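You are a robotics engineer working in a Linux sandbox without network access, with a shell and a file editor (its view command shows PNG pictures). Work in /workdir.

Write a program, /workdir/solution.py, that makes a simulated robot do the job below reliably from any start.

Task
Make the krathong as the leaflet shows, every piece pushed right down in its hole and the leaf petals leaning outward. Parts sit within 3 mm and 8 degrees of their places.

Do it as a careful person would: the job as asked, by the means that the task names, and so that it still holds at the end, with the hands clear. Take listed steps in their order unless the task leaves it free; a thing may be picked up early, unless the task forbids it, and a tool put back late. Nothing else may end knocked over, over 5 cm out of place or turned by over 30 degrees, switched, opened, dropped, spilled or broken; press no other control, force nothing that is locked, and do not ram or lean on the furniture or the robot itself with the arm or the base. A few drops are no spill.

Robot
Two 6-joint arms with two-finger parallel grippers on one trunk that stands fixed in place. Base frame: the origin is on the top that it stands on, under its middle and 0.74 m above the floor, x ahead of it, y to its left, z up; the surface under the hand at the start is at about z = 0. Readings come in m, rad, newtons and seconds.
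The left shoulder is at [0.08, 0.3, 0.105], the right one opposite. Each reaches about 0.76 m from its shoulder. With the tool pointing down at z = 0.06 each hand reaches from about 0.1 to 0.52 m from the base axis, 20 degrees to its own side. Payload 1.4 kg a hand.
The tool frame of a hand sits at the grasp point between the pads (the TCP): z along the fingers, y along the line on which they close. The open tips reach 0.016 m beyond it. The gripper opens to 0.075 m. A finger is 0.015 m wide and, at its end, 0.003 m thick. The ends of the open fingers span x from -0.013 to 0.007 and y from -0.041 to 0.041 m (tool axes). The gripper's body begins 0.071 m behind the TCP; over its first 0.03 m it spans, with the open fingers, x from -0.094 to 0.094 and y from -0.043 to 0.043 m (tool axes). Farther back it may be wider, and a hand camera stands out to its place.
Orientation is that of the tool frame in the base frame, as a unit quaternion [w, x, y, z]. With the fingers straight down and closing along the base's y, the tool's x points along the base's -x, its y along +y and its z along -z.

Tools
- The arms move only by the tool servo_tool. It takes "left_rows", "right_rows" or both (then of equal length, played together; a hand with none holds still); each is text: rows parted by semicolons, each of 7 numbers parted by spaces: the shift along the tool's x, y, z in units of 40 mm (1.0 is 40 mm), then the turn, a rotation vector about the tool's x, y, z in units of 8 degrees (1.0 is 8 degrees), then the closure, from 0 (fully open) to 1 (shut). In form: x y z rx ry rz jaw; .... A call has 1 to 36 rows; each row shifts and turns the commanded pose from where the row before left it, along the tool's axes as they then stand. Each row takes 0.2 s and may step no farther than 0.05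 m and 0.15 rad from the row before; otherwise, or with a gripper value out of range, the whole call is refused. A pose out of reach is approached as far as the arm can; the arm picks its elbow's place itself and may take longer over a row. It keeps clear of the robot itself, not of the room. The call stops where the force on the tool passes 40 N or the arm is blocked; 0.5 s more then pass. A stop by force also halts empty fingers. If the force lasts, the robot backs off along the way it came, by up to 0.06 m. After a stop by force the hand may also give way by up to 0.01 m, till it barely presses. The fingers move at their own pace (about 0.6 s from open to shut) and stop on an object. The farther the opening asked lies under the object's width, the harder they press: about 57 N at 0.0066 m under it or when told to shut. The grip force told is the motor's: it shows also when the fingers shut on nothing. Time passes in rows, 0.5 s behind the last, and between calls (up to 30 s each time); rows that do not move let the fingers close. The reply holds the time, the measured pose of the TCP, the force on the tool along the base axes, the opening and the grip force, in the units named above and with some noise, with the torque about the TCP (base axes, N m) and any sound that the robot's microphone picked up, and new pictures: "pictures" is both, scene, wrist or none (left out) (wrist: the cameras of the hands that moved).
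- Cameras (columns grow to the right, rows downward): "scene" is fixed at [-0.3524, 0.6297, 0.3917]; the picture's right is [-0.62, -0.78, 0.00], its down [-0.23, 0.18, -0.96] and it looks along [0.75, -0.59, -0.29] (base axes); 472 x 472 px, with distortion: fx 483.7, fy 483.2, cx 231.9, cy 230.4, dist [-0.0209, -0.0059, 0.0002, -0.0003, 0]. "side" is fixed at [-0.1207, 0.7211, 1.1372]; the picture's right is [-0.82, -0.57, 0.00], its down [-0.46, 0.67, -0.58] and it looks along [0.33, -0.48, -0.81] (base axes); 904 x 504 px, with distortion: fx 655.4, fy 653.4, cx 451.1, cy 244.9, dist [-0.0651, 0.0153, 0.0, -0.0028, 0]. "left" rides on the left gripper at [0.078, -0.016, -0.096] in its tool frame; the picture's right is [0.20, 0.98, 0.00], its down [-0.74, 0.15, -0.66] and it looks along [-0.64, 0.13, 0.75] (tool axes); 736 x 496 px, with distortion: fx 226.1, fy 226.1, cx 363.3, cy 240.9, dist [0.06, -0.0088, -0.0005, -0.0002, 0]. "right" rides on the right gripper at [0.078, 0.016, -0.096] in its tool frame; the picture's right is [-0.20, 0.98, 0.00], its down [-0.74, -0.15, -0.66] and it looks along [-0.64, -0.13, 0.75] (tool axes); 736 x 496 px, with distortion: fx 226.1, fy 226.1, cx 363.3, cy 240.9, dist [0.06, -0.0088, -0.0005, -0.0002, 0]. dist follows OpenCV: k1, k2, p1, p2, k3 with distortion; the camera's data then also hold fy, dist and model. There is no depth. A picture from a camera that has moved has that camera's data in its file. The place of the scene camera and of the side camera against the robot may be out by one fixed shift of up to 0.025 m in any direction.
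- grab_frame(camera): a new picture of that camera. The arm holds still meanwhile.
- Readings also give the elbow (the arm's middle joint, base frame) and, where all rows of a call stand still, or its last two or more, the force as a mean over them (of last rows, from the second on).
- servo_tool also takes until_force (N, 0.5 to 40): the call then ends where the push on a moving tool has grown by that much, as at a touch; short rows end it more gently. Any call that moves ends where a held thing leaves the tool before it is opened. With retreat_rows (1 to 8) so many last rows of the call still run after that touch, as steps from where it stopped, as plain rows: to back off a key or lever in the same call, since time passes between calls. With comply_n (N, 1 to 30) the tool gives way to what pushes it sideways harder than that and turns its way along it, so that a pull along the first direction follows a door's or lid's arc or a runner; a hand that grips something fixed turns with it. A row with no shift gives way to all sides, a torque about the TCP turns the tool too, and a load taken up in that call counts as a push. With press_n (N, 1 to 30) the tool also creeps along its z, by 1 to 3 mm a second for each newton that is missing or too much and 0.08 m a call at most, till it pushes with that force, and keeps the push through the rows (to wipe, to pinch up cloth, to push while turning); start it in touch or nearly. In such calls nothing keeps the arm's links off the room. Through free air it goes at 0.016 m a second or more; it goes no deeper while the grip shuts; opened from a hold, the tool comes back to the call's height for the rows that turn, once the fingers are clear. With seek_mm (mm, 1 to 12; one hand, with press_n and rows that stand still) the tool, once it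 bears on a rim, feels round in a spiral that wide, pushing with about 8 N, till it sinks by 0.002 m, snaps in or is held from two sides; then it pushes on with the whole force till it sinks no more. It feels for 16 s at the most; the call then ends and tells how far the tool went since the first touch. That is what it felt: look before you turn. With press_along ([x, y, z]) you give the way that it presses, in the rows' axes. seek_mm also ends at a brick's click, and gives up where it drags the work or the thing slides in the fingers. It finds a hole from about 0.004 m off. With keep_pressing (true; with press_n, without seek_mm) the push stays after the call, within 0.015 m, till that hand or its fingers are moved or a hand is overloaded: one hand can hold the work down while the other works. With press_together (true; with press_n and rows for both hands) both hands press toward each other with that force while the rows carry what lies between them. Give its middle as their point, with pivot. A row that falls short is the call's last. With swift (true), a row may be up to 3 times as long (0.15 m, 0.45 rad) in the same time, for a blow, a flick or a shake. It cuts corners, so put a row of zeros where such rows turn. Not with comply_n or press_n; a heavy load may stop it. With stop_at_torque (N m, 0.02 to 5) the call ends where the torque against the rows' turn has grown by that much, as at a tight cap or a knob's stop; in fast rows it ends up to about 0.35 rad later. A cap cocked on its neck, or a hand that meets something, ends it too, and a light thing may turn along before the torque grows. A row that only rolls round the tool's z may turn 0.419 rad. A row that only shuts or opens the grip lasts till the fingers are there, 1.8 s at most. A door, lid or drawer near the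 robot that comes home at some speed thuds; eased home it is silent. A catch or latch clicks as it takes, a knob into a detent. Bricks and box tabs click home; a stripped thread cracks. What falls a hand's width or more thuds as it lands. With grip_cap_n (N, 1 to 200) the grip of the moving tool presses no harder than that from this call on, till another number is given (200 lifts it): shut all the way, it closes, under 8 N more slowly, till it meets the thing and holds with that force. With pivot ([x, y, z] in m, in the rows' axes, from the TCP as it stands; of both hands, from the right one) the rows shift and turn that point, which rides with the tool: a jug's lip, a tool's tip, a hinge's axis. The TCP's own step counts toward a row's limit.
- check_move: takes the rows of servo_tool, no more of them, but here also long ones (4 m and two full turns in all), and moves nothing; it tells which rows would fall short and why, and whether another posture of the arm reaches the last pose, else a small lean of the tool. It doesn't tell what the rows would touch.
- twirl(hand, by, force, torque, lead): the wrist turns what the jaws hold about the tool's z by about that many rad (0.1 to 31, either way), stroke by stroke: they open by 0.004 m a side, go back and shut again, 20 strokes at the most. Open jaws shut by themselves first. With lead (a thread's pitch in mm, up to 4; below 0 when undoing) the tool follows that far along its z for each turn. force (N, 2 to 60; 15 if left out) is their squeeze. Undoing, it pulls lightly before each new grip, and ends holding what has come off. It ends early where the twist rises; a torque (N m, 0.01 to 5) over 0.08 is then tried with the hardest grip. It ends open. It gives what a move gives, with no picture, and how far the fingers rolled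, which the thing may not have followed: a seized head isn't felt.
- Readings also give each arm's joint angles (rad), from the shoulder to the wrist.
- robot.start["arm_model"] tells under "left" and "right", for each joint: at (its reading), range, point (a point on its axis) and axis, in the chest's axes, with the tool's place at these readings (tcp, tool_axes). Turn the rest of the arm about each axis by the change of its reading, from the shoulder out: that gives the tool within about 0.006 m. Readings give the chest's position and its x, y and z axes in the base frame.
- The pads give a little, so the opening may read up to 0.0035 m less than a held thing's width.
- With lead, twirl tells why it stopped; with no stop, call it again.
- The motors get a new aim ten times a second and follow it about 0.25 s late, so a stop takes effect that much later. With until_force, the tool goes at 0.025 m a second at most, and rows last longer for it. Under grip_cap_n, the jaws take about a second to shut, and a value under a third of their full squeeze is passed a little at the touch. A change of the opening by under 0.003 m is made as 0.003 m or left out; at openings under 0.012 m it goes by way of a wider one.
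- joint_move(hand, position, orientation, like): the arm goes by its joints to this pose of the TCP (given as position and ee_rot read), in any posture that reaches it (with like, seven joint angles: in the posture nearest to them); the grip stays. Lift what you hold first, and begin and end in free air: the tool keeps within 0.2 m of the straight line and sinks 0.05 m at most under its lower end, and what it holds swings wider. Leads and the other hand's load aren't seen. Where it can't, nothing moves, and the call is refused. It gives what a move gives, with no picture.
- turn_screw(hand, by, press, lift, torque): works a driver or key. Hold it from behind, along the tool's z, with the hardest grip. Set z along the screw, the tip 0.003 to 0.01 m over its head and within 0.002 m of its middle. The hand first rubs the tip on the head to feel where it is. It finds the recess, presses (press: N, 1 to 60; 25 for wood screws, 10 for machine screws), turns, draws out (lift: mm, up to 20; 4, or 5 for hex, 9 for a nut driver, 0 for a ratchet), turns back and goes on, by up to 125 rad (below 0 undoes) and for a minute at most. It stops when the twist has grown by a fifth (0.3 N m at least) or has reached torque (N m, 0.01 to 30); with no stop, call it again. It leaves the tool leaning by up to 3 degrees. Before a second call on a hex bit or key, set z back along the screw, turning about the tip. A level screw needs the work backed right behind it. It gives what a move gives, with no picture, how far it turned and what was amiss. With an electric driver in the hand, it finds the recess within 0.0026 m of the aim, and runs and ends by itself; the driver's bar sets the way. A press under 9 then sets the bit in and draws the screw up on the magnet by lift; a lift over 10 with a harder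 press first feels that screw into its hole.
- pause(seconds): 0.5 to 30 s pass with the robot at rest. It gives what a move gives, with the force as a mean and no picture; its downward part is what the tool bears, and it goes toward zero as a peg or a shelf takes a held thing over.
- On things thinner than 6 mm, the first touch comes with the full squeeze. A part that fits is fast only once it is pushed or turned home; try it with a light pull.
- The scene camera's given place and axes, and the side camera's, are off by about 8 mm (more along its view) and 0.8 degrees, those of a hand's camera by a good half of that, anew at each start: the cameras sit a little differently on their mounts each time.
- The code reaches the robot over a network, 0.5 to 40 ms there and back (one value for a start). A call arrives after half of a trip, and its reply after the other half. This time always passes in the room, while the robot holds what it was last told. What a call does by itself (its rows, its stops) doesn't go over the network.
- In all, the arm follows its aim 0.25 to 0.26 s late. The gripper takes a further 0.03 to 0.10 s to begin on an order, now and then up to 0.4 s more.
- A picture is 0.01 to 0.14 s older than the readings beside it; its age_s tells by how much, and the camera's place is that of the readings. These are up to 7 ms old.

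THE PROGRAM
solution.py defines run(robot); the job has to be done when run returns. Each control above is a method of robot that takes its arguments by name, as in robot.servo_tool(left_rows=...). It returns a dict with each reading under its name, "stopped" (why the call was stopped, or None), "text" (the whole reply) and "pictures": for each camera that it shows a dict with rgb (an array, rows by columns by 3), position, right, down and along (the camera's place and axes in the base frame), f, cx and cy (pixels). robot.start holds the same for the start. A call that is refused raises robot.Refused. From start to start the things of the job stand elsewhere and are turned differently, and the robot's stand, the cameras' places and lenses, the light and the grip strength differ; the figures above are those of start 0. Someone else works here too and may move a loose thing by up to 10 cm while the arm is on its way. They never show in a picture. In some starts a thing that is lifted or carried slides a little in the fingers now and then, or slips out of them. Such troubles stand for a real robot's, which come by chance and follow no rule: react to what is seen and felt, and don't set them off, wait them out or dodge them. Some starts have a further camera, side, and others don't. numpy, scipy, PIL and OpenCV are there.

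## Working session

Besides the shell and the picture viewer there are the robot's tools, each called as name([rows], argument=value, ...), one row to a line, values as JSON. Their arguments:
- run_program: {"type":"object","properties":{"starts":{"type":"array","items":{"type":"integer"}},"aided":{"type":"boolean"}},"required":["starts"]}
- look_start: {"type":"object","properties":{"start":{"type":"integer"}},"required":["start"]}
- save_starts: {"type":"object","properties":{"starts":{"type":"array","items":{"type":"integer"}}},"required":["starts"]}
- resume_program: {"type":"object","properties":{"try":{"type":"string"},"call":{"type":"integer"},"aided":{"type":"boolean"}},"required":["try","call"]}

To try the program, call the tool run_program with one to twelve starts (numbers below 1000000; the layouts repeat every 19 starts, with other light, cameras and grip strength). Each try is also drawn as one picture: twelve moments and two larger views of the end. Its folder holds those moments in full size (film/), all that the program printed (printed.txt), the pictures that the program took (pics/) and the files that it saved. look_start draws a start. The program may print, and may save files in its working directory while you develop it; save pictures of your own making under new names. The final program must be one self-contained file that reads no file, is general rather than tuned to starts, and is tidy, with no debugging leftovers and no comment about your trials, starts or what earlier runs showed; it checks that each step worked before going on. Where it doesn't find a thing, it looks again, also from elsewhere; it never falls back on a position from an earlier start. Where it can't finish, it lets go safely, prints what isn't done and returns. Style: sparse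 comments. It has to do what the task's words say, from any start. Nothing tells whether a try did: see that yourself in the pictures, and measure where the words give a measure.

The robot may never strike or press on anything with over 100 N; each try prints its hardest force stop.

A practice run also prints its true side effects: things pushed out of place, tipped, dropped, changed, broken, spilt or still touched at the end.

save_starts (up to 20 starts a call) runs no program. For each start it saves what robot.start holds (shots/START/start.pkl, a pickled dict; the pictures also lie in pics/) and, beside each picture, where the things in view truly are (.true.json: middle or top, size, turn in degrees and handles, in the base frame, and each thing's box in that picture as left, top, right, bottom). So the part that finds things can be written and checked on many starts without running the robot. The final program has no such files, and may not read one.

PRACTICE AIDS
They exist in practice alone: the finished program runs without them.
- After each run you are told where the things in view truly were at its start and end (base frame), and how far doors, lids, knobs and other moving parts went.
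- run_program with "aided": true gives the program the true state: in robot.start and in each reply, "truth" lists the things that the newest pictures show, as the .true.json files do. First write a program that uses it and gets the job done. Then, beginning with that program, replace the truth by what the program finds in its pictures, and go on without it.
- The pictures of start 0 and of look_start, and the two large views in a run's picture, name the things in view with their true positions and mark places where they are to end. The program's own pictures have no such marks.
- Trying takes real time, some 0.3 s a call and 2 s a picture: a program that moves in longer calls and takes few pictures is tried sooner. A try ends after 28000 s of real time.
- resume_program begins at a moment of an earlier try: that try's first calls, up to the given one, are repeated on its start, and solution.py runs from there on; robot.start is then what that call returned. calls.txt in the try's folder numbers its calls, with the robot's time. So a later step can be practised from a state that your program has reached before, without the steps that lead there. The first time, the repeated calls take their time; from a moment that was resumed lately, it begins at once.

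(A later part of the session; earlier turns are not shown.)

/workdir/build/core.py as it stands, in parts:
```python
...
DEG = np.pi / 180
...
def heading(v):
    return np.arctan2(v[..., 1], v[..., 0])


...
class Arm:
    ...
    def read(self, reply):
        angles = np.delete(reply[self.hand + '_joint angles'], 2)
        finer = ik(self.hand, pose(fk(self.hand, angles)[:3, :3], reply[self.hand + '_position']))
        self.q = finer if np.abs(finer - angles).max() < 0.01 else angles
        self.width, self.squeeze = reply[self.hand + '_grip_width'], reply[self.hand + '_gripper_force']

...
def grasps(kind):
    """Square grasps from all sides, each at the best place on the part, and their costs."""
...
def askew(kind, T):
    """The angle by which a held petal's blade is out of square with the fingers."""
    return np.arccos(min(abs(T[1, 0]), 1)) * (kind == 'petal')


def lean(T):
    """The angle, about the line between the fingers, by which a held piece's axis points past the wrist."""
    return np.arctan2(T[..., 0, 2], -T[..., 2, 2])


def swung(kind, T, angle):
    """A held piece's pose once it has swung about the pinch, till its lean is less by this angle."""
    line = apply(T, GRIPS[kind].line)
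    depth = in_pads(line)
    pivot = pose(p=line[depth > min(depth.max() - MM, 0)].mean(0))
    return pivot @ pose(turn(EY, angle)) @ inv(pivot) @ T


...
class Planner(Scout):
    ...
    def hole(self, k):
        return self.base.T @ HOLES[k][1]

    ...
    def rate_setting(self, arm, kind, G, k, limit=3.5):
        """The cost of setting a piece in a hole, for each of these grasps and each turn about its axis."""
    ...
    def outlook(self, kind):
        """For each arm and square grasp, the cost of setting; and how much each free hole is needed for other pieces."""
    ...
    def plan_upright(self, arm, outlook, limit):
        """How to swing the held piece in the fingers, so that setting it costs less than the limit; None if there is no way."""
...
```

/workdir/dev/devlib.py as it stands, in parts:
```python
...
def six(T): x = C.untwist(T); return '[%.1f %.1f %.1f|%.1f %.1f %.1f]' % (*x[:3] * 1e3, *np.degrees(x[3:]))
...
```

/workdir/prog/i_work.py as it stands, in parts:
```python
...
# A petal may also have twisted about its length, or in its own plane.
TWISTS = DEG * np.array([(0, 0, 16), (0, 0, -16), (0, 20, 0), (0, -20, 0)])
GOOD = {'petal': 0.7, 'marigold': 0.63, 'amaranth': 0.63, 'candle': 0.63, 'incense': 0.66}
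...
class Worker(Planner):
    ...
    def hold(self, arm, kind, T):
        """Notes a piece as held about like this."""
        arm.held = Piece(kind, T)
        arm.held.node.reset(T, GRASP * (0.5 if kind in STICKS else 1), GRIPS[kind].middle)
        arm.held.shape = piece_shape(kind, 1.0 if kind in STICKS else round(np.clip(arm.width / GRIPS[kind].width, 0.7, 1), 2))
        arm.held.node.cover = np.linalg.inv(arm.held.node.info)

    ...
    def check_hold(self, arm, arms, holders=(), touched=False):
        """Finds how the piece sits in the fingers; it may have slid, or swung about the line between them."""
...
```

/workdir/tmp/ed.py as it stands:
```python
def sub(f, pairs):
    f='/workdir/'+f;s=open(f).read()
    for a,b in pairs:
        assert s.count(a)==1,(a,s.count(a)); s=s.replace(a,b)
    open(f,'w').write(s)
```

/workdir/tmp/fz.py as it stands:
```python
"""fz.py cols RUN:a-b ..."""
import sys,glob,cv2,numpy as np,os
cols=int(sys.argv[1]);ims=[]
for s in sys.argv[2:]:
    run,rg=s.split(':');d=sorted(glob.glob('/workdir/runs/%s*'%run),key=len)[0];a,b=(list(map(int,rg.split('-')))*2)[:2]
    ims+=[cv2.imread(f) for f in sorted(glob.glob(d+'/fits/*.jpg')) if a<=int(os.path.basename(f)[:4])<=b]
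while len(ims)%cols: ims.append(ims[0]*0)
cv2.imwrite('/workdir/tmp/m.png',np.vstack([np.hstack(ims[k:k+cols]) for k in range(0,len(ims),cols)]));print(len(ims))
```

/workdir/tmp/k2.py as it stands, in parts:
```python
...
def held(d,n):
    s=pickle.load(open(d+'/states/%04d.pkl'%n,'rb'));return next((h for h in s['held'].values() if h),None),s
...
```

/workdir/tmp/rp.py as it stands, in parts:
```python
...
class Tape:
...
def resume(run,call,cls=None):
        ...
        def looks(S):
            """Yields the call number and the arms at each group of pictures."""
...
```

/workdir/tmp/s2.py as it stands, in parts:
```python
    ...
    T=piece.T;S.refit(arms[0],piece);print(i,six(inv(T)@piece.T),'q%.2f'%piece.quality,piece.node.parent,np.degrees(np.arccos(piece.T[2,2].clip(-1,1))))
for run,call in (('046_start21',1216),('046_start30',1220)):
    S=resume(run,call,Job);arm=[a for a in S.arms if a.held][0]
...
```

```bash
cd /workdir/tmp && sed -n '/^1075 ==/,/^1354 ==/p' ../runs/046_start21/log.txt | cut -c1-170 | grep -v "fix-seated" | head -70
```

```text
1075 == set petal in 8 by left lean -18 (2915 s, cpu 170)
1080   fix pet q0.67 moved [0.0 -0.1 -0.1|0.1 0.1 -0.0] dr 1.0 hole 30.4|1.0 tip [ 0.6  1.3 14. ] s0.20 w40.8 f3.1 l-18 sh1.00/27,0.88/176
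1084   fix pet q0.60 moved [0.0 0.1 0.0|-0.0 0.0 0.2] dr 0.7 0.7 hole 31.0|1.1 tip [ 0.6  2.  14.5] s0.16 w41.1 f3.5 l-18 sh0.96/67,0.82/384
1092   fix pet q0.63 moved [-0.0 0.0 0.1|-0.1 0.1 -0.1] dr 0.6 0.4 hole 22.0|0.3 tip [-1.  -0.4  5.6] s0.14 w40.8 f3.2 l-18 sh0.97/64,0.83/376
1100   fix pet q0.51 moved [-0.1 0.8 0.3|0.8 -0.2 -0.5] dr 0.5 0.5 hole 12.7|0.9 tip [ 0.3  0.3 -3.7] s0.19 w40.8 f2.9 l-19 sh0.99/24,0.82/360
1104   fix pet q0.57 moved [-0.2 0.1 0.3|0.9 0.1 -0.4] dr 0.5 0.2 hole 1.6|0.9 tip [  1.6   0.2 -17. ] s0.29 w41.1 f3.6 l-20 sh0.99/25,0.79/300
1105 ++ SEATED 8 petal
1110 == pick petal [0.14 0.27 0.  ] tilt 77 by right  lean -116 risk 1.0 cost 7.2 (3042 s, cpu 180)
1115   fix pet q0.88 moved [-1.6 -0.4 -0.3|-0.2 -0.1 0.6] dr 1.7 sh0.99/26
1122 !! SETBACK row 1 (row 1: the arm would meet the other arm; short by 0.003 m and 0.0 rad; another posture of the arm reaches the last pose) < work_on pick settle slid
1124 == pick petal [0.37 0.04 0.01] tilt 118 by left  lean 120 risk 1.2 cost 7.8 (3068 s, cpu 182)
1130   fix pet q0.91 moved [0.1 0.4 1.1|0.9 -0.0 0.0] dr 1.4 sh0.79/225
1137   fix pet q0.88 moved [-0.4 -0.6 -0.8|-1.6 0.5 -0.2] dr 1.3 sh0.71/172
1150   closed petal True s54.0/0.1 s51.0/0.2 s54.9/0.0 s41.7/2.8 s41.7/3.2
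1153   fix pet q0.87 moved [-0.4 -0.2 0.8|0.4 0.8 -4.0] dr 0.0 w41.7 f2.8 l115 
1153   call 1129 joint_move left
1154 == upright petal by left lean 115 swing 100 cost 2.0 at [0.3  0.09 0.2 ] (3122 s, cpu 183)
1161   fix pet q0.75 moved [0.0 0.3 0.1|-0.7 0.1 0.4] dr 0.6 0.6 w41.7 f2.9 l114 
1171   fix pet q0.68 moved [0.0 0.0 0.1|-0.3 0.0 0.5] dr 1.1 1.1 w41.7 f2.6 l114 
1177   fix pet q0.40 moved [-0.2 2.3 0.4|0.1 -1.6 -4.1] dr 0.6 0.6 w41.7 f2.4 l81 
1183   fix pet q0.40 moved [1.0 -2.4 4.9|-11.9 -2.7 -0.4] dr 1.1 1.1 w41.4 f2.6 l36 
1190 !! SETBACK the petal has left the fingers < work_on carry_on upright check_hold
1208   closer [0.29 0.1  0.2 ] (0.06,) [('pet', '0.82', 95), ('pet', '0.86', 77)]
1209 == pick petal [0.14 0.27 0.  ] tilt 77 by right  lean -107 risk 2.0 cost 8.0 (3278 s, cpu 195)
1214   fix pet q0.91 moved [1.2 -0.1 -0.4|0.1 -0.2 0.1] dr 2.3 sh0.93/66
1215 !! SETBACK row 4 (row 4: the arm would meet the other arm; short by 0.007 m and 0.017 rad; another posture of the arm reaches the last pose) < work_on pick settle sl
1216 == pick petal [0.24 0.04 0.02] tilt 95 by right  lean -100 risk 2.3 cost 5.6 (3301 s, cpu 201)
1219   fix pet q0.81 moved [-0.8 0.5 -0.2|0.3 0.5 -0.1] dr 0.8 sh0.93/196
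1224   fix pet q0.78 moved [-0.1 -0.0 -0.2|-0.6 0.2 -0.2] dr 1.1 sh0.91/94
1239   closed petal True s54.3/0.1 s51.3/0.0 s55.2/0.1 s42.0/3.9 s42.0/2.6
1242   fix pet q0.72 moved [-0.8 -1.0 0.9|-0.6 2.1 10.1] dr 0.0 w42.0 f2.4 l-99 
1243 == upright petal by right lean -99 swing -75 cost 2.8 at [0.44 0.09 0.22] (3348 s, cpu 202)
1250   fix pet q0.53 moved [0.3 0.3 -0.0|0.6 -0.4 -0.2] dr 0.4 0.4 w42.0 f2.3 l-100 
1256   fix pet q0.50 moved [-0.1 -0.2 0.3|-0.2 0.0 -0.2] dr 0.4 0.4 w42.0 f2.4 l-100 
1262   fix pet q0.27 moved [-0.3 -1.2 -0.9|-5.8 -0.3 -0.4] dr 1.6 1.6 w41.7 f2.4 l-69 
1269 !! SETBACK the petal has left the fingers < work_on carry_on upright check_hold
1285   closer [0.44 0.08 0.23] (0.06,) [('pet', '0.79', 99)]
1286 == pick petal [0.14 0.27 0.  ] tilt 77 by right  lean -124 risk 2.2 cost 8.6 (3464 s, cpu 217)
1291   fix pet q0.85 moved [-0.2 -0.1 -0.1|0.1 0.1 0.0] dr 1.8 sh1.00/3
1300   fix pet q0.71 moved [-0.2 0.3 0.4|0.1 0.2 0.2] dr 0.7 sh0.00/0
1302 !! SETBACK row 2 (row 2: the arm would meet the other arm; short by 0.004 m and 0.0 rad) < work_on pick settle slide play
1304   call 1302 right row 2 (row 2: the arm would meet the other arm; short by 0.004 m and 0.0 rad) [ 1.31  0.7   1.41  0.29  1.19 -0.44] [ 1. -4. -0.]
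1304 == pick petal [0.14 0.27 0.  ] tilt 77 by left  lean 68 risk 2.7 cost 9.4 (3503 s, cpu 231)
1309   fix pet q0.91 moved [0.8 0.2 1.2|-0.6 -0.5 -1.0] dr 1.0 sh1.00/165
1314   fix pet q0.82 moved [0.1 -0.0 0.2|0.4 0.2 0.3] dr 0.3 sh0.99/96
1315 !! SETBACK row 1, 2, 5, 6 (row 1: the arm would meet the robot's body; short by 0.003 m and 0.0 rad; no clear posture reaches the last pose from here; it does with t
1317 == pick petal [0.14 0.27 0.  ] tilt 77 by right  lean -108 risk 3.4 cost 9.4 (3552 s, cpu 245)
1322   fix pet q0.87 moved [0.3 -0.2 -1.2|0.1 -0.1 0.4] dr 2.4 sh0.92/58
1323 !! SETBACK row 2, 3, 4 (row 2: the arm would meet the other arm; short by 0.003 m and 0.0 rad; no clear posture reaches the last pose from here; it does with the too
1324 == pick petal [0.14 0.27 0.  ] tilt 77 by left  lean 89 risk 3.2 cost 9.9 (3607 s, cpu 260)
1329   fix pet q0.94 moved [-0.7 0.1 1.5|0.1 0.4 0.2] dr 0.6 sh1.00/189
1330 !! SETBACK row 6 (row 6: the arm would meet the robot's body; short by 0.003 m and 0.0 rad; another posture of the arm reaches the last pose) < work_on pick settle s
1331 == pick candle [ 0.41 -0.32  0.06] tilt 0 by right  lean -26 risk 0.1 cost 0.3 (3625 s, cpu 263)
1334   fix can q0.93 moved [4.9 -1.7 0.1|-0.3 0.2 0.8] dr 4.1 sh0.84/177
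1343   fix can q0.72 moved [-0.1 -0.4 0.2|-0.7 0.4 1.3] dr 0.6 sh0.81/171
1348   closed candle True s12.3/9.8
1353   fix can q0.64 moved [0.1 -0.4 -0.6|0.2 0.7 -0.4] dr 0.0 w12.3 f9.8 l-27 
1354 == set candle in 15 by right lean -27 (3660 s, cpu 265)
```

```bash
cd /workdir/tmp && sed -i "s/('046_start21',1216),/('046_start21',1154),('046_start21',1243),/" s2.py && timeout 550 python s2.py
```

```text
1572 [1.5 0.1 -0.3|-2.8 3.2 -1.9] q0.76 None 1.133268486517237
1577 [-0.4 -0.1 -0.6|1.0 -0.5 0.1] q0.76 None 0.5960678589528516
046_start21 left lean 115.2071794723991
1161 2 q0.72 lean 113 askew 2 cpu 0.1
1171 2 q0.68 lean 113 askew 2 cpu 0.8
1177 2 q0.53 lean 80 askew 2 cpu 0.8
1183 2 q0.25 lean 66 askew 1 cpu 0.8
046_start21 right lean -99.97033969564025
1250 2 q0.49 lean -100 askew 9 cpu 0.8
1256 2 q0.50 lean -100 askew 9 cpu 0.9
1262 2 q0.62 lean -64 askew 14 cpu 0.9Traceback (most recent call last):
  File "/workdir/tmp/s2.py", line 14, in <module>
    try: S.check_hold(arm,arms)
         ~~~~~~~~~~~~^^^^^^^^^^
  File "/workdir/build/core.py", line 2307, in check_hold
    self.release(arm)
    ~~~~~~~~~~~~^^^^^
  File "/workdir/build/core.py", line 2270, in release
    self.grip(arm, GRIPS[piece.kind].slack, grip_cap_n=200)
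    ~~~~~~~~~^^^^^^^^^^^^^^^^^^^^^^^^^^^^^^^^^^^^^^^^^^^^^^
  File "/workdir/build/core.py", line 876, in grip
    self.take(self.robot.servo_tool(**{arm.hand + '_rows': self.rows(arm, [arm.aim], width)}, **options))
              ~~~~~~~~~~~~~~~~~~~~~^^^^^^^^^^^^^^^^^^^^^^^^^^^^^^^^^^^^^^^^^^^^^^^^^^^^^^^^^^^^^^^^^^^^^
  File "/workdir/dev/devlib.py", line 68, in call
    r = getattr(self.robot, name)(**k)
        ~~~~~~~^^^^^^^^^^^^^^^^^^
AttributeError: type object 'R' has no attribute 'servo_tool'
```

```bash
cd /workdir/tmp && python fz.py 6 046_start21:1150-1190 && python - <<'E'
from rp import *
import time
S=resume('046_start30',541,Job);arm=[a for a in S.arms if a.held][0];t=time.process_time()
o=S.outlook('amaranth');p=S.plan_upright(arm,o,20);print(p.swing/DEG,p.cost,time.process_time()-t)
for run,call in (('046_start21',1110),('046_start23',1343)):
    S=resume(run,call,Job);o=S.outlook('petal');print(run,o.holes,o.demand,{a.hand:c.min().round(1) for a,c in o.costs.items()},S.base.T[:3,3],heading(S.base.T[:,0])/DEG)
    for k in o.holes: print(k,S.hole(k)[:3,3],{a.hand:S.rate_setting(a,'petal',grasps('petal')[0],k,9).min().round(1) for a in S.arms})
E
```

```text
12
88.95185614443446 2.174621968014441 1.4460996320000001
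046_start21 [6, 10, 12] [2.67 0.67 2.67] {'left': np.float64(4.9), 'right': np.float64(1.7)} [ 0.35 -0.11  0.04] 53.28144028449473
6 [ 0.4  -0.04  0.04] {'left': np.float64(2.1), 'right': np.float64(1.4)}
10 [ 0.28 -0.15  0.04] {'left': np.float64(inf), 'right': np.float64(0.9)}
12 [ 0.38 -0.18  0.04] {'left': np.float64(9.3), 'right': np.float64(1.1)}
046_start23 [7, 13] [2. 2.] {'left': np.float64(3.8), 'right': np.float64(3.0)} [ 0.31 -0.08  0.04] -6.483581585136884
7 [ 0.38 -0.03  0.04] {'left': np.float64(2.2), 'right': np.float64(1.1)}
13 [ 0.32 -0.16  0.04] {'left': np.float64(1.7), 'right': np.float64(0.9)}
```

View /workdir/tmp/m.png

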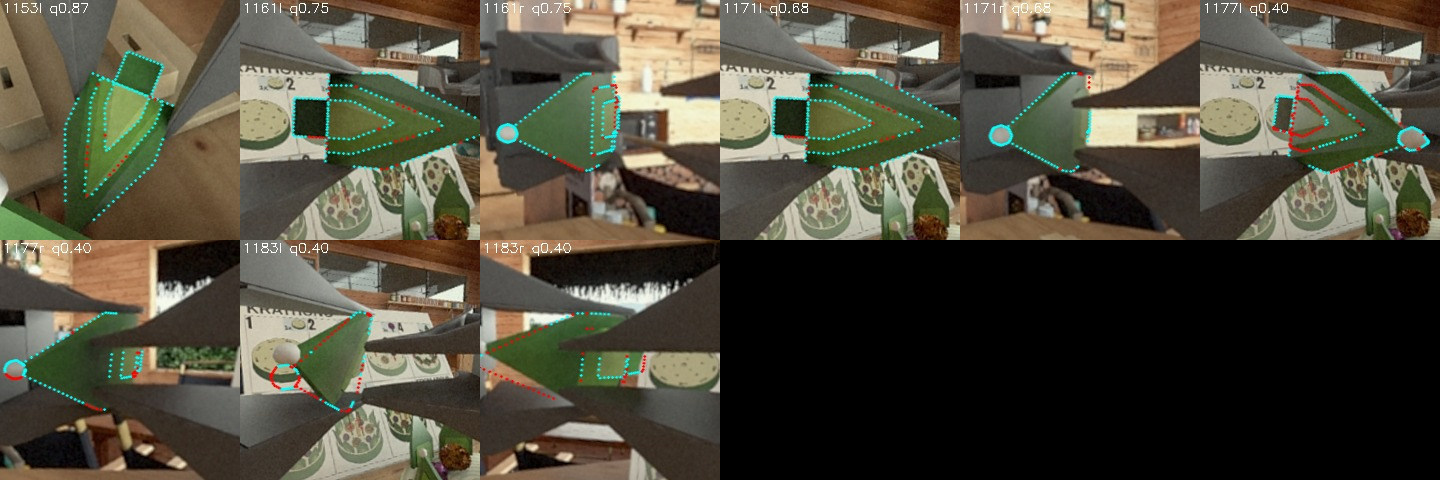

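```bash
cd /workdir/tmp && python - <<'E'
from ed import sub
sub('prog/i_work.py',[("TWISTS = DEG * np.array([(0, 0, 16), (0, 0, -16), (0, 20, 0), (0, -20, 0)])","TWISTS = DEG * np.array([(0, 0, 16), (0, 0, -16), (0, 20, 0), (0, -20, 0), (0, 0, 32), (0, 0, -32)])")])
E
cd .. && ./mk.sh && cd tmp && cat > s3.py <<'E'
from rp import *
import time
run,call='046_start21',1154
S=resume(run,call,Job);arm=[a for a in S.arms if a.held][0]
for n,(i,arms) in enumerate(S.looks()):
    if n>3: break
    if n>1: S.hold(arm,'petal',swung('petal',arm.held.node.T,33*DEG))
    S.check_hold(arm,arms,touched=n>1)
    print(i,len(arms),'q%.2f lean %d askew %d'%(arm.held.quality,lean(arm.held.node.T)/DEG,askew('petal',arm.held.node.T)/DEG),six(arm.held.node.T))
E
python s3.py; cat k2.py | head -30
```

```text
1161 2 q0.72 lean 113 askew 2 [-5.6 0.2 6.0|-52.2 51.4 -81.8]
1171 2 q0.68 lean 113 askew 2 [-5.5 0.2 5.9|-52.1 51.7 -81.5]
1177 2 q0.41 lean 81 askew 7 [-5.6 0.2 7.8|-81.6 71.5 -69.1]
1183 2 q0.39 lean 35 askew 7 [1.1 -0.5 11.1|-114.4 98.9 -34.9]
from hd import *
import re,os
def held(d,n):
    s=pickle.load(open(d+'/states/%04d.pkl'%n,'rb'));return next((h for h in s['held'].values() if h),None),s
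def desc(T):
    y=T[1,:3]*np.sign(T[1,0]);g=GRIPS['petal'];hold=[in_pads(apply(T,g.line+s*g.width/2*EX)) for s in(-1,1)]
    return 'tw%4.0f sk%4.0f hold %4.1f %4.1f n%2d'%(y[1]/DEG,y[2]/DEG,hold[0].max()*1e3,hold[1].max()*1e3,(hold[0]>0).sum())
rows=[]
for run in sys.argv[1:]:
    d='/workdir/runs/'+run;L=open(d+'/log.txt').read().split('\n')
    for i,l in enumerate(L):
        if '== upright petal' not in l: continue
        n=int(l.split()[0]);h,s=held(d,n);j=next(j for j in range(i+1,len(L)) if '== ' in L[j] or '!!' in L[j]);lost='!!' in L[j]
        qs=re.findall(r'q(0\.\d+)',' '.join(L[i+1:j]));f=re.findall(r' f(\d\.\d)',' '.join(L[i+1:j]))
        end='LOST' if lost else desc(held(d,int(L[j].split()[0]))[0][1])
        rows.append((int(re.search(r'lean (-?\d+)',l)[1]),'%s %4d l%4s sw%4s z%s | %s f%s | %s | %s'%(run[-2:],n,*re.search(r'lean (-?\d+) swing (-?\d+).* ([\d.]+) *\]',l).groups(),desc(h[1]),f[0] if f else '',end,' '.join(q[2:] for q in qs))))
for r in sorted(rows): print(r[1])
```

```bash
cd /workdir && cat > mkself.sh <<'E'
#!/bin/bash
# self-contained dev build: the program plus the tracer
cd /workdir; ./mk.sh
{ cat build/core.py; echo; echo "C = SimpleNamespace(**globals())"; grep -v "^import core as C" dev/devlib.py; grep -v "^from \(devlib\|core\)" dev/full.py; } > solution.py
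python -c "import ast;ast.parse(open('solution.py').read())" && python -c "import solution" && echo ok
E
chmod +x mkself.sh && ./mkself.sh && python - <<'E'
import re
a=open('/workdir/build/core.py').read();b=open('/workdir/dev/devlib.py').read()
n=lambda s:set(re.findall(r'^(?:def|class) (\w+)',s,re.M))|set(re.findall(r'^(\w+) =',s,re.M))
print(n(a)&n(b))
E
cp -r prog prog_048
```

```text
ok
set()
```

run_program(starts=[40,42,38,39,41,32])

```text
start 40: the program ran to its end; ended at 2695 s after 2044 calls; force stops 0; side effects: none; picture: runs/048_start40/film.png
truly, at the start (base frame, m): krathong base middle [0.357, -0.113, 0.02], turned 82.0 degrees; marigold flower middle [0.472, -0.661, 0.019], turned 8.0 degrees; marigold flower middle [0.193, -0.48, 0.023], turned 39.0 degrees; marigold flower middle [0.183, -0.411, 0.023], turned -55.0 degrees; globe amaranth flower middle [0.343, -0.278, 0.031], turned 127.0 degrees; globe amaranth flower middle [0.288, -0.289, 0.031], turned -99.0 degrees; globe amaranth flower middle [0.318, -0.415, 0.031], turned 135.0 degrees; folded leaf petal middle [0.155, 0.261, 0.004], turned 23.0 degrees; folded leaf petal middle [0.18, 0.191, 0.006], turned -2.0 degrees; folded leaf petal middle [0.254, 0.04, 0.014], turned 120.0 degrees; folded leaf petal middle [0.3, 0.255, 0.027], turned 101.0 degrees; folded leaf petal middle [0.362, 0.195, 0.056], turned -90.0 degrees; folded leaf petal middle [0.386, 0.032, 0.012], turned -47.0 degrees; folded leaf petal middle [0.385, 0.269, 0.027], turned 92.0 degrees; folded leaf petal middle [0.447, 0.195, 0.056], turned -90.0 degrees; folded leaf petal middle [0.472, 0.07, 0.028], turned -98.0 degrees
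truly, at the end (base frame, m): krathong base middle [0.358, -0.113, 0.02], turned 82.0 degrees; marigold flower middle [0.406, -0.12, 0.046], turned 106.0 degrees; marigold flower middle [0.339, -0.068, 0.046], turned 69.0 degrees; marigold flower middle [0.328, -0.152, 0.046], turned 113.0 degrees; globe amaranth flower middle [0.378, -0.163, 0.045], turned -55.0 degrees; globe amaranth flower middle [0.304, -0.106, 0.045], turned -58.0 degrees; globe amaranth flower middle [0.391, -0.07, 0.045], turned 135.0 degrees; folded leaf petal middle [0.412, -0.043, 0.067], turned -37.0 degrees; folded leaf petal middle [0.444, -0.094, 0.067], turned -77.0 degrees; folded leaf petal middle [0.331, -0.197, 0.067], turned 163.0 degrees; folded leaf petal middle [0.298, -0.048, 0.067], turned 42.0 degrees; folded leaf petal middle [0.392, -0.195, 0.067], turned -158.0 degrees; folded leaf petal middle [0.283, -0.16, 0.067], turned 123.0 degrees; folded leaf petal middle [0.354, -0.025, 0.067], turned 2.0 degrees; folded leaf petal middle [0.436, -0.154, 0.067], turned -118.0 degrees; folded leaf petal middle [0.27, -0.101, 0.067], turned 82.0 degrees
The krathong is made.

start 42: the program ran to its end; ended at 2968 s after 2243 calls; force stops 0; side effects: none; picture: runs/048_start42/film.png
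truly, at the start (base frame, m): krathong base middle [0.314, -0.085, 0.02], turned -97.0 degrees; marigold flower middle [0.244, -0.293, 0.032], turned -139.0 degrees; marigold flower middle [0.158, -0.348, 0.023], turned 136.0 degrees; marigold flower middle [0.194, -0.444, 0.032], turned -72.0 degrees; globe amaranth flower middle [0.423, -0.257, 0.031], turned 10.0 degrees; globe amaranth flower middle [0.407, -0.478, 0.033], turned -170.0 degrees; globe amaranth flower middle [0.259, -0.418, 0.031], turned 94.0 degrees; folded leaf petal middle [0.141, 0.351, 0.009], turned 79.0 degrees; folded leaf petal middle [0.227, 0.245, 0.056], turned -90.0 degrees; folded leaf petal middle [0.174, 0.082, 0.012], turned 46.0 degrees; folded leaf petal middle [0.312, 0.33, 0.056], turned -90.0 degrees; folded leaf petal middle [0.267, 0.234, 0.013], turned -150.0 degrees; folded leaf petal middle [0.312, 0.16, 0.056], turned -90.0 degrees; folded leaf petal middle [0.385, 0.299, 0.033], turned -122.0 degrees; folded leaf petal middle [0.438, 0.232, 0.016], turned 162.0 degrees; folded leaf petal middle [0.317, 0.09, 0.011], turned 64.0 degrees
truly, at the end (base frame, m): krathong base middle [0.314, -0.086, 0.02], turned -96.0 degrees; marigold flower middle [0.334, -0.131, 0.046], turned -101.0 degrees; marigold flower middle [0.343, -0.046, 0.046], turned 124.0 degrees; marigold flower middle [0.266, -0.08, 0.046], turned 18.0 degrees; globe amaranth flower middle [0.293, -0.036, 0.045], turned 34.0 degrees; globe amaranth flower middle [0.368, -0.092, 0.045], turned 131.0 degrees; globe amaranth flower middle [0.282, -0.129, 0.045], turned -149.0 degrees; folded leaf petal middle [0.262, -0.157, 0.067], turned 144.0 degrees; folded leaf petal middle [0.228, -0.107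, 0.067], turned 103.0 degrees; folded leaf petal middle [0.235, -0.046, 0.067], turned 64.0 degrees; folded leaf petal middle [0.32, -0.174, 0.067], turned -176.0 degrees; folded leaf petal middle [0.375, -0.15, 0.067], turned -137.0 degrees; folded leaf petal middle [0.388, -0.037, 0.067], turned -55.0 degrees; folded leaf petal middle [0.402, -0.095, 0.067], turned -97.0 degrees; folded leaf petal middle [0.339, -0.001, 0.067], turned -16.0 degrees; folded leaf petal middle [0.279, -0.005, 0.067], turned 24.0 degrees
The krathong is made.

start 38: the program ran to its end; ended at 3060 s after 2191 calls; force stops 0; side effects: none; picture: runs/048_start38/film.png
truly, at the start (base frame, m): krathong base middle [0.363, 0.012, 0.02], turned -91.0 degrees; marigold flower middle [0.325, -0.245, 0.032], turned -85.0 degrees; marigold flower middle [0.27, -0.305, 0.035], turned -90.0 degrees; marigold flower middle [0.202, -0.343, 0.023], turned 17.0 degrees; globe amaranth flower middle [0.335, -0.129, 0.022], turned -157.0 degrees; globe amaranth flower middle [0.474, -0.338, 0.031], turned -66.0 degrees; globe amaranth flower middle [0.397, -0.434, 0.031], turned -14.0 degrees; folded leaf petal middle [0.141, 0.356, 0.004], turned 114.0 degrees; folded leaf petal middle [0.21, 0.261, 0.013], turned -178.0 degrees; folded leaf petal middle [0.216, 0.162, 0.016], turned -170.0 degrees; folded leaf petal middle [0.339, 0.382, 0.056], turned -87.0 degrees; folded leaf petal middle [0.343, 0.297, 0.056], turned -87.0 degrees; folded leaf petal middle [0.341, 0.155, 0.024], turned -12.0 degrees; folded leaf petal middle [0.424, 0.386, 0.056], turned -87.0 degrees; folded leaf petal middle [0.483, 0.322, 0.012], turned 141.0 degrees; folded leaf petal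 middle [0.38, 0.185, 0.016], turned -162.0 degrees
truly, at the end (base frame, m): krathong base middle [0.363, 0.012, 0.02], turned -91.0 degrees; marigold flower middle [0.387, -0.031, 0.046], turned 18.0 degrees; marigold flower middle [0.388, 0.054, 0.046], turned -102.0 degrees; marigold flower middle [0.314, 0.013, 0.046], turned 154.0 degrees; globe amaranth flower middle [0.335, -0.034, 0.045], turned -147.0 degrees; globe amaranth flower middle [0.492, -0.306, 0.026], turned 120.0 degrees; globe amaranth flower middle [0.337, 0.059, 0.045], turned 34.0 degrees; folded leaf petal middle [0.451, 0.01, 0.067], turned -91.0 degrees; folded leaf petal middle [0.318, -0.064, 0.067], turned 150.0 degrees; folded leaf petal middle [0.38, 0.099, 0.067], turned -11.0 degrees; folded leaf petal middle [0.279, -0.017, 0.067], turned 109.0 degrees; folded leaf petal middle [0.432, 0.068, 0.067], turned -51.0 degrees; folded leaf petal middle [0.43, -0.046, 0.067], turned -131.0 degrees; folded leaf petal middle [0.377, -0.075, 0.067], turned -171.0 degrees; folded leaf petal middle [0.32, 0.089, 0.067], turned 29.0 degrees; folded leaf petal middle [0.281, 0.043, 0.067], turned 69.0 degrees
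Not done: 1 of 3 amaranth holes are not filled

start 39: the program ran to its end; ended at 3473 s after 2704 calls; force stops 1, the hardest at 40 N; side effects: none; picture: runs/048_start39/film.png
truly, at the start (base frame, m): krathong base middle [0.36, -0.003, 0.02], turned -92.0 degrees; marigold flower middle [0.331, -0.378, 0.032], turned -66.0 degrees; marigold flower middle [0.197, -0.337, 0.023], turned 154.0 degrees; marigold flower middle [0.27, -0.385, 0.035], turned -90.0 degrees; globe amaranth flower middle [0.325, -0.158, 0.031], turned -146.0 degrees; globe amaranth flower middle [0.402, -0.448, 0.031], turned 93.0 degrees; globe amaranth flower middle [0.397, -0.266, 0.031], turned 49.0 degrees; folded leaf petal middle [0.213, 0.393, 0.014], turned 148.0 degrees; folded leaf petal middle [0.228, 0.296, 0.016], turned 40.0 degrees; folded leaf petal middle [0.277, 0.21, 0.056], turned -90.0 degrees; folded leaf petal middle [0.371, 0.452, 0.014], turned -59.0 degrees; folded leaf petal middle [0.394, 0.293, 0.016], turned -21.0 degrees; folded leaf petal middle [0.381, 0.139, 0.014], turned 149.0 degrees; folded leaf petal middle [0.481, 0.447, 0.016], turned -130.0 degrees; folded leaf petal middle [0.481, 0.303, 0.016], turned 4.0 degrees; folded leaf petal middle [0.441, 0.215, 0.033], turned 92.0 degrees
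truly, at the end (base frame, m): krathong base middle [0.36, -0.003, 0.02], turned -92.0 degrees; marigold flower middle [0.386, 0.039, 0.046], turned -11.0 degrees; marigold flower middle [0.311, -0.001, 0.046], turned 144.0 degrees; marigold flower middle [0.383, -0.046, 0.046], turned -36.0 degrees; globe amaranth flower middle [0.332, -0.048, 0.045], turned -169.0 degrees; globe amaranth flower middle [0.335, 0.045, 0.045], turned 98.0 degrees; globe amaranth flower middle [0.414, -0.004, 0.045], turned 42.0 degrees; folded leaf petal middle [0.278, 0.03, 0.067], turned 68.0 degrees; folded leaf petal middle [0.276, -0.03, 0.067], turned 108.0 degrees; folded leaf petal middle [0.373, -0.09, 0.067], turned -171.0 degrees; folded leaf petal middle [0.314, -0.078, 0.067], turned 149.0 degrees; folded leaf petal middle [0.426, -0.062, 0.067], turned -133.0 degrees; folded leaf petal middle [0.449, -0.005, 0.067], turned -92.0 degrees; folded leaf petal middle [0.378, 0.084, 0.067], turned -12.0 degrees; folded leaf petal middle [0.43, 0.052, 0.067], turned -52.0 degrees; folded leaf petal middle [0.318, 0.075, 0.067], turned 28.0 degrees
The krathong is made.

start 41: the program ran to its end; ended at 3216 s after 2750 calls; force stops 0; side effects: none; picture: runs/048_start41/film.png
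truly, at the start (base frame, m): krathong base middle [0.232, -0.065, 0.02], turned 66.0 degrees; marigold flower middle [0.341, -0.334, 0.023], turned 54.0 degrees; marigold flower middle [0.177, -0.365, 0.028], turned -94.0 degrees; marigold flower middle [0.15, -0.437, 0.023], turned 73.0 degrees; globe amaranth flower middle [0.339, -0.233, 0.031], turned 174.0 degrees; globe amaranth flower middle [0.345, -0.485, 0.031], turned 32.0 degrees; globe amaranth flower middle [0.242, -0.293, 0.031], turned 170.0 degrees; folded leaf petal middle [0.131, 0.362, 0.004], turned 26.0 degrees; folded leaf petal middle [0.177, 0.234, 0.016], turned 159.0 degrees; folded leaf petal middle [0.195, 0.084, 0.012], turned 48.0 degrees; folded leaf petal middle [0.353, 0.291, 0.023], turned -151.0 degrees; folded leaf petal middle [0.25, 0.233, 0.027], turned 90.0 degrees; folded leaf petal middle [0.287, 0.059, 0.008], turned 161.0 degrees; folded leaf petal middle [0.332, 0.26, 0.028], turned 102.0 degrees; folded leaf petal middle [0.43, 0.237, 0.016], turned -10.0 degrees; folded leaf petal middle [0.421, 0.164, 0.026], turned -98.0 degrees
truly, at the end (base frame, m): krathong base middle [0.232, -0.065, 0.02], turned 66.0 degrees; marigold flower middle [0.227, -0.017, 0.046], turned 102.0 degrees; marigold flower middle [0.277, -0.085, 0.046], turned 126.0 degrees; marigold flower middle [0.193, -0.094, 0.046], turned -116.0 degrees; globe amaranth flower middle [0.238, -0.119, 0.045], turned -35.0 degrees; globe amaranth flower middle [0.183, -0.044, 0.045], turned 132.0 degrees; globe amaranth flower middle [0.276, -0.033, 0.045], turned 145.0 degrees; folded leaf petal middle [0.253, 0.021, 0.067], turned -13.0 degrees; folded leaf petal middle [0.147, -0.09, 0.067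], turned 106.0 degrees; folded leaf petal middle [0.151, -0.03, 0.067], turned 66.0 degrees; folded leaf petal middle [0.242, -0.153, 0.067], turned -174.0 degrees; folded leaf petal middle [0.303, -0.013, 0.067], turned -54.0 degrees; folded leaf petal middle [0.183, -0.139, 0.067], turned 146.0 degrees; folded leaf petal middle [0.193, 0.014, 0.067], turned 25.0 degrees; folded leaf petal middle [0.32, -0.071, 0.067], turned -94.0 degrees; folded leaf petal middle [0.296, -0.126, 0.067], turned -134.0 degrees
The krathong is made.

start 32: the program ran to its end; ended at 3156 s after 2354 calls; force stops 0; side effects: none; picture: runs/048_start32/film.png
truly, at the start (base frame, m): krathong base middle [0.339, -0.04, 0.02], turned -97.0 degrees; marigold flower middle [0.239, -0.201, 0.023], turned 77.0 degrees; marigold flower middle [0.191, -0.355, 0.032], turned 69.0 degrees; marigold flower middle [0.171, -0.444, 0.032], turned -141.0 degrees; globe amaranth flower middle [0.33, -0.244, 0.031], turned 78.0 degrees; globe amaranth flower middle [0.342, -0.324, 0.031], turned -107.0 degrees; globe amaranth flower middle [0.345, -0.402, 0.031], turned 149.0 degrees; folded leaf petal middle [0.246, 0.416, 0.008], turned -34.0 degrees; folded leaf petal middle [0.217, 0.235, 0.056], turned -92.0 degrees; folded leaf petal middle [0.216, 0.062, 0.004], turned -72.0 degrees; folded leaf petal middle [0.333, 0.275, 0.013], turned 148.0 degrees; folded leaf petal middle [0.337, 0.208, 0.013], turned 168.0 degrees; folded leaf petal middle [0.296, 0.071, 0.007], turned 98.0 degrees; folded leaf petal middle [0.437, 0.359, 0.013], turned 21.0 degrees; folded leaf petal middle [0.433, 0.228, 0.016], turned -105.0 degrees; folded leaf petal middle [0.438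, 0.099, 0.01], turned -152.0 degrees
truly, at the end (base frame, m): krathong base middle [0.339, -0.04, 0.02], turned -97.0 degrees; marigold flower middle [0.358, -0.085, 0.046], turned 100.0 degrees; marigold flower middle [0.368, -0.001, 0.046], turned 74.0 degrees; marigold flower middle [0.29, -0.034, 0.046], turned -42.0 degrees; globe amaranth flower middle [0.306, -0.083, 0.045], turned 165.0 degrees; globe amaranth flower middle [0.318, 0.01, 0.045], turned -70.0 degrees; globe amaranth flower middle [0.392, -0.047, 0.045], turned 106.0 degrees; folded leaf petal middle [0.426, -0.051, 0.067], turned -98.0 degrees; folded leaf petal middle [0.365, 0.044, 0.067], turned -18.0 degrees; folded leaf petal middle [0.343, -0.129, 0.067], turned -176.0 degrees; folded leaf petal middle [0.26, -0.001, 0.067], turned 63.0 degrees; folded leaf petal middle [0.413, 0.007, 0.067], turned -57.0 degrees; folded leaf petal middle [0.399, -0.105, 0.067], turned -138.0 degrees; folded leaf petal middle [0.304, 0.041, 0.067], turned 23.0 degrees; folded leaf petal middle [0.252, -0.06, 0.067], turned 103.0 degrees; folded leaf petal middle [0.286, -0.111, 0.067], turned 144.0 degrees
The krathong is made.
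```

```bash
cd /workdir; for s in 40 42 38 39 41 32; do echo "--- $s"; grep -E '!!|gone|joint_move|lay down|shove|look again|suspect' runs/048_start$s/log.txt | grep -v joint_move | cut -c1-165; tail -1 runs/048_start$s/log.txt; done
```

```text
--- 40
1233 == lay down petal by left (2273 s, cpu 189, 585 MB)
1448 == lay down petal by right (2732 s, cpu 255, 696 MB)
2044 == end (3885 s, cpu 338, 696 MB)
--- 42
470 !! SETBACK out of reach < work_on carry_on upright upright settle slide
491 !! SETBACK the amaranth has turned in the fingers < work_on carry_on set_in set_in lowest
541 == lay down amaranth by right (1092 s, cpu 105, 562 MB)
1540 !! SETBACK row 4 (row 4: the arm would meet the robot's body; short by 0.003 m and 0.0 rad) < work_on pick pick settle slide play
1573 !! SETBACK the petal has left the fingers < work_on pick pick check_hold check_hold
1621 == lay down petal by left (3046 s, cpu 261, 669 MB)
1815 == lay down petal by left (3452 s, cpu 303, 670 MB)
2242 == end (4338 s, cpu 367, 674 MB)
--- 38
562 !! SETBACK the fingers missed the amaranth < work_on pick pick
578 !! SETBACK no amaranth can be taken < work_on
578 !! SETBACK no amaranth can be taken < work_on
578 !! SETBACK no amaranth can be taken < work_on
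578 !! SETBACK no amaranth can be taken < work_on
578 !! SETBACK no amaranth can be taken < work_on
578 !! SETBACK no amaranth can be taken < work_on
578 !! SETBACK no amaranth can be taken < work_on
578 !! SETBACK no amaranth can be taken < work_on
578 !! SETBACK no amaranth can be taken < work_on
578 !! SETBACK no amaranth can be taken < work_on
578 !! SETBACK no amaranth can be taken < work_on
578 !! SETBACK no amaranth can be taken < work_on
578 !! SETBACK no amaranth can be taken < work_on
578 !! SETBACK no amaranth can be taken < work_on
578 !! SETBACK no amaranth can be taken < work_on
578 !! SETBACK no amaranth can be taken < work_on
578 !! SETBACK no amaranth can be taken < work_on
578 !! SETBACK no amaranth can be taken < work_on
578 !! SETBACK no amaranth can be taken < work_on
578 !! SETBACK no amaranth can be taken < work_on
578 !! SETBACK no amaranth can be taken < work_on
578 !! SETBACK no amaranth can be taken < work_on
578 !! SETBACK no amaranth can be taken < work_on
578 !! SETBACK no amaranth can be taken < work_on
974 == lay down petal by left (1927 s, cpu 262, 651 MB)
1148 == shove [0.2  0.26 0.01] by left to [0.19 0.25] cost 2.2 (2305 s, cpu 308, 652 MB)
1229 !! SETBACK the petal has left the fingers < work_on pick pick check_hold check_hold
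1269 == lay down petal by left (2485 s, cpu 322, 652 MB)
1540 !! SETBACK something is in the way of the left hand < work_on carry_on set_in set_in settle
1542 == lay down petal by left (3030 s, cpu 375, 653 MB)
1713 == lay down petal by left (3365 s, cpu 396, 656 MB)
2036 == look again (4032 s, cpu 443, 656 MB)
2191 == end (4337 s, cpu 479, 656 MB)
--- 39
662 == lay down petal by left (1239 s, cpu 111, 613 MB)
1257 !! SETBACK the petal has left the fingers < work_on carry_on upright upright check_hold check_hold
1290 !! SETBACK the petal is not where it was < work_on pick pick refit
1456 == lay down petal by left (2633 s, cpu 220, 649 MB)
1635 == lay down petal by left (2955 s, cpu 250, 651 MB)
1806 == shove [0.47 0.31 0.02] by left to [0.48 0.3 ] cost 2.6 (3307 s, cpu 280, 651 MB)
1878 == lay down petal by left (3409 s, cpu 285, 652 MB)
2104 == shove [0.38 0.29 0.02] by left to [0.4  0.48] cost 4.3 (3813 s, cpu 322, 653 MB)
2127 !! SETBACK stopped in row 12 (left hand): the force on the tool passed its limit at 40 N (the readings are from after the stop); the commanded pose is now the m
2142 == shove [0.38 0.3  0.02] by left to [0.39 0.16] cost 5.3 (3878 s, cpu 331, 658 MB)
2212 == lay down petal by left (3998 s, cpu 344, 658 MB)
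2649   suspect 16 q0.75 n208 [-0.6 -0.8 2.4|-1.1 2.1 -0.6]
2704 == end (4956 s, cpu 414, 658 MB)
--- 41
2095 == shove [0.14 0.37 0.  ] by left to [0.15 0.39] cost 8.7 (3648 s, cpu 252, 563 MB)
2183 == lay down petal by left (3772 s, cpu 257, 670 MB)
2486 !! SETBACK the incense is not where it was < work_on pick pick refit
2750 == end (4854 s, cpu 336, 680 MB)
--- 32
998 !! SETBACK the petal is not where it was < work_on pick pick refit
1032 == lay down petal by left (2016 s, cpu 185, 672 MB)
1351 !! SETBACK something is in the way of the left hand < work_on pick pick settle
1374 !! SETBACK something is in the way of the left hand < work_on pick pick settle
1398 !! SETBACK the petal has left the fingers < work_on pick pick check_hold check_hold
1439 == lay down petal by left (2939 s, cpu 281, 674 MB)
1600 == shove [0.3  0.06 0.01] by left to [0.26 0.06] cost 19.7 (3318 s, cpu 330, 678 MB)
1741 == lay down petal by left (3573 s, cpu 344, 678 MB)
1887 == shove [0.35 0.2  0.01] by left to [0.36 0.39] cost 3.2 (3836 s, cpu 366, 678 MB)
2354 == end (4721 s, cpu 444, 678 MB)
```

```bash
cd /workdir && sed -n '/^5[0-9][0-9] == pick/,/^578 !!/p' runs/048_start38/log.txt | cut -c1-180 | tail -14; cd tmp && python fz.py 6 048_start38:535-578
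```

```text
2187   fix-seated 6 q0.83 n643 [-0.1 -0.3 -0.3|-0.3 0.2 0.4]
2187   fix-seated 7 q0.78 n535 [-0.2 0.1 -0.3|0.5 0.6 0.5]
2187   fix-seated 8 q0.77 n707 [0.1 0.2 -0.1|0.5 0.0 0.2]
2187   fix-seated 9 q0.83 n838 [0.1 0.2 -0.1|0.6 -0.2 -0.6]
2187   fix-seated 10 q0.82 n687 [-0.2 0.2 -0.2|0.5 -0.2 0.0]
2187   fix-seated 11 q0.78 n659 [0.0 0.1 -0.2|0.1 -0.1 -0.1]
2187   fix-seated 12 q0.75 n575 [-0.1 0.1 -0.4|0.4 -0.1 0.8]
2187   fix-seated 13 q0.67 n438 [0.2 -0.3 -0.4|-0.1 -0.2 0.1]
2187   fix-seated 14 q0.69 n570 [0.1 -0.1 -0.3|0.1 0.3 0.5]
2187   fix-seated 15 q0.80 n468 [0.2 -0.0 0.1|-0.0 0.1 5.3]
2187   fix-seated 16 q0.71 n544 [-0.2 0.7 1.4|-1.5 0.6 -1.2]
2187   fix-seated 17 q0.63 n584 [-0.1 0.3 1.5|-1.1 -1.5 -0.7]
2187   fix-seated 18 q0.70 n564 [-0.7 0.1 1.3|-0.2 -1.4 0.4]
2191 == end (4337 s, cpu 479, 656 MB)
6
```

View /workdir/runs/048_start38/film.png

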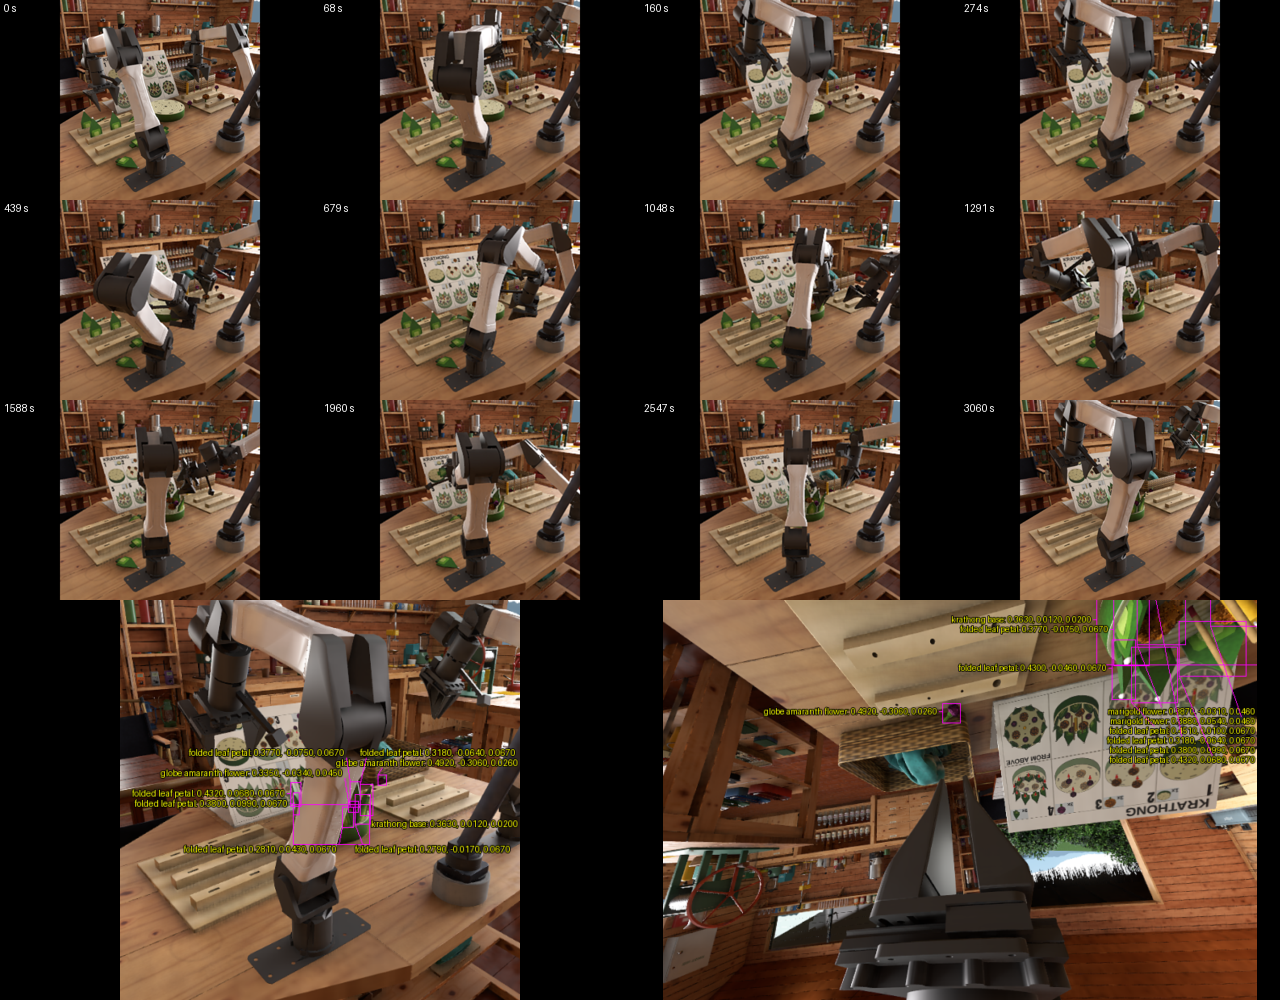

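```bash
cd /workdir && awk '$1>=525 && $1<=578' runs/048_start38/log.txt | cut -c1-200 | head -12;  awk '$1>=2030 && $1<=2160' runs/048_start38/log.txt | cut -c1-200 | head -12
```

```text
527   fix ama q0.48 moved [-0.0 -0.1 -0.0|0.0 -0.1 -0.2] dr 0.5 1.3 hole 0.7|0.2 tip [ -0.6   0.2 -16.7] s0.78 w22.4 f1.1 l-18 sh1.00/151,0.37/42
528 ++ SEATED 4 amaranth
532   fix-seated 4 q0.79 n112 [-0.0 0.0 -0.4|0.1 -0.6 0.3]
533 == pick amaranth [ 0.46 -0.34  0.03] tilt 0 by right  lean -53 risk 6.6 cost 8.9 (1017 s, cpu 99, 646 MB)
536   fix ama q0.52 moved [0.3 0.7 0.1|-0.2 0.0 -0.0] dr 1.5 sh0.58/48
545   fix ama q0.75 moved [-0.3 0.1 0.5|0.0 0.1 -0.2] dr 0.9 sh0.00/0
561   closed amaranth False s34.7/0.3 s31.7/0.1 s34.7/0.0 s31.7/0.0 s24.8/0.6 s34.7/0.0 s31.7/0.1 s34.7/0.1 s31.7/0.0 s23.1/0.5 s35.0/0.1 s1.7/29.0
562 !! SETBACK the fingers missed the amaranth < work_on pick pick
578   closer [ 0.46 -0.34  0.03] (0.06,) [('can', '0.80', 0), ('inc', '0.65', 3), ('inc', '0.73', 0), ('ama', '0.61', 123)]
578 !! SETBACK no amaranth can be taken < work_on
578 !! SETBACK no amaranth can be taken < work_on
578 !! SETBACK no amaranth can be taken < work_on
2030   fix inc q0.60 moved [-0.1 -0.2 -0.1|0.3 0.2 0.0] dr 0.0 0.4 hole 1.7|0.2 tip [  0.5  -0.6 -15. ] s0.20 w4.0 f23.3 l-32 sh0.00/0,0.76/746
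2031 ++ SEATED 17 incense
2035   fix-seated 17 q0.60 n166 [0.0 -0.3 1.1|-1.6 -0.9 -0.0]
2036 == look again (4032 s, cpu 443, 656 MB)
2093   missing {'marigold': 0, 'amaranth': 0, 'petal': 0, 'candle': 0, 'incense': 0}
2093 == pick incense [ 0.43 -0.34  0.07] tilt 0 by right  lean -31 risk 0.1 cost 1.2 (4129 s, cpu 454, 656 MB)
2096   fix inc q0.54 moved [0.1 -0.1 0.0|-0.4 -0.2 0.0] dr 1.3 sh0.90/130
2101   fix inc q0.48 moved [-0.2 0.0 -0.0|0.0 0.6 0.0] dr 0.2 sh0.86/129
2112   closed incense True s4.0/22.7
2117   fix inc q0.60 moved [0.0 0.0 0.0|0.0 0.0 0.0] dr 0.0 w4.0 f22.4 l-31 
2118 == set incense in 16 by right lean -31 (4163 s, cpu 455, 656 MB)
2121   fix inc q0.59 moved [0.0 0.0 0.0|0.0 0.0 0.0] dr 1.5 hole 36.9|0.2 tip [-2.3 -0.5 20.5] s5.50 w4.0 f22.9 l-31 sh1.00/8,0.91/369
```

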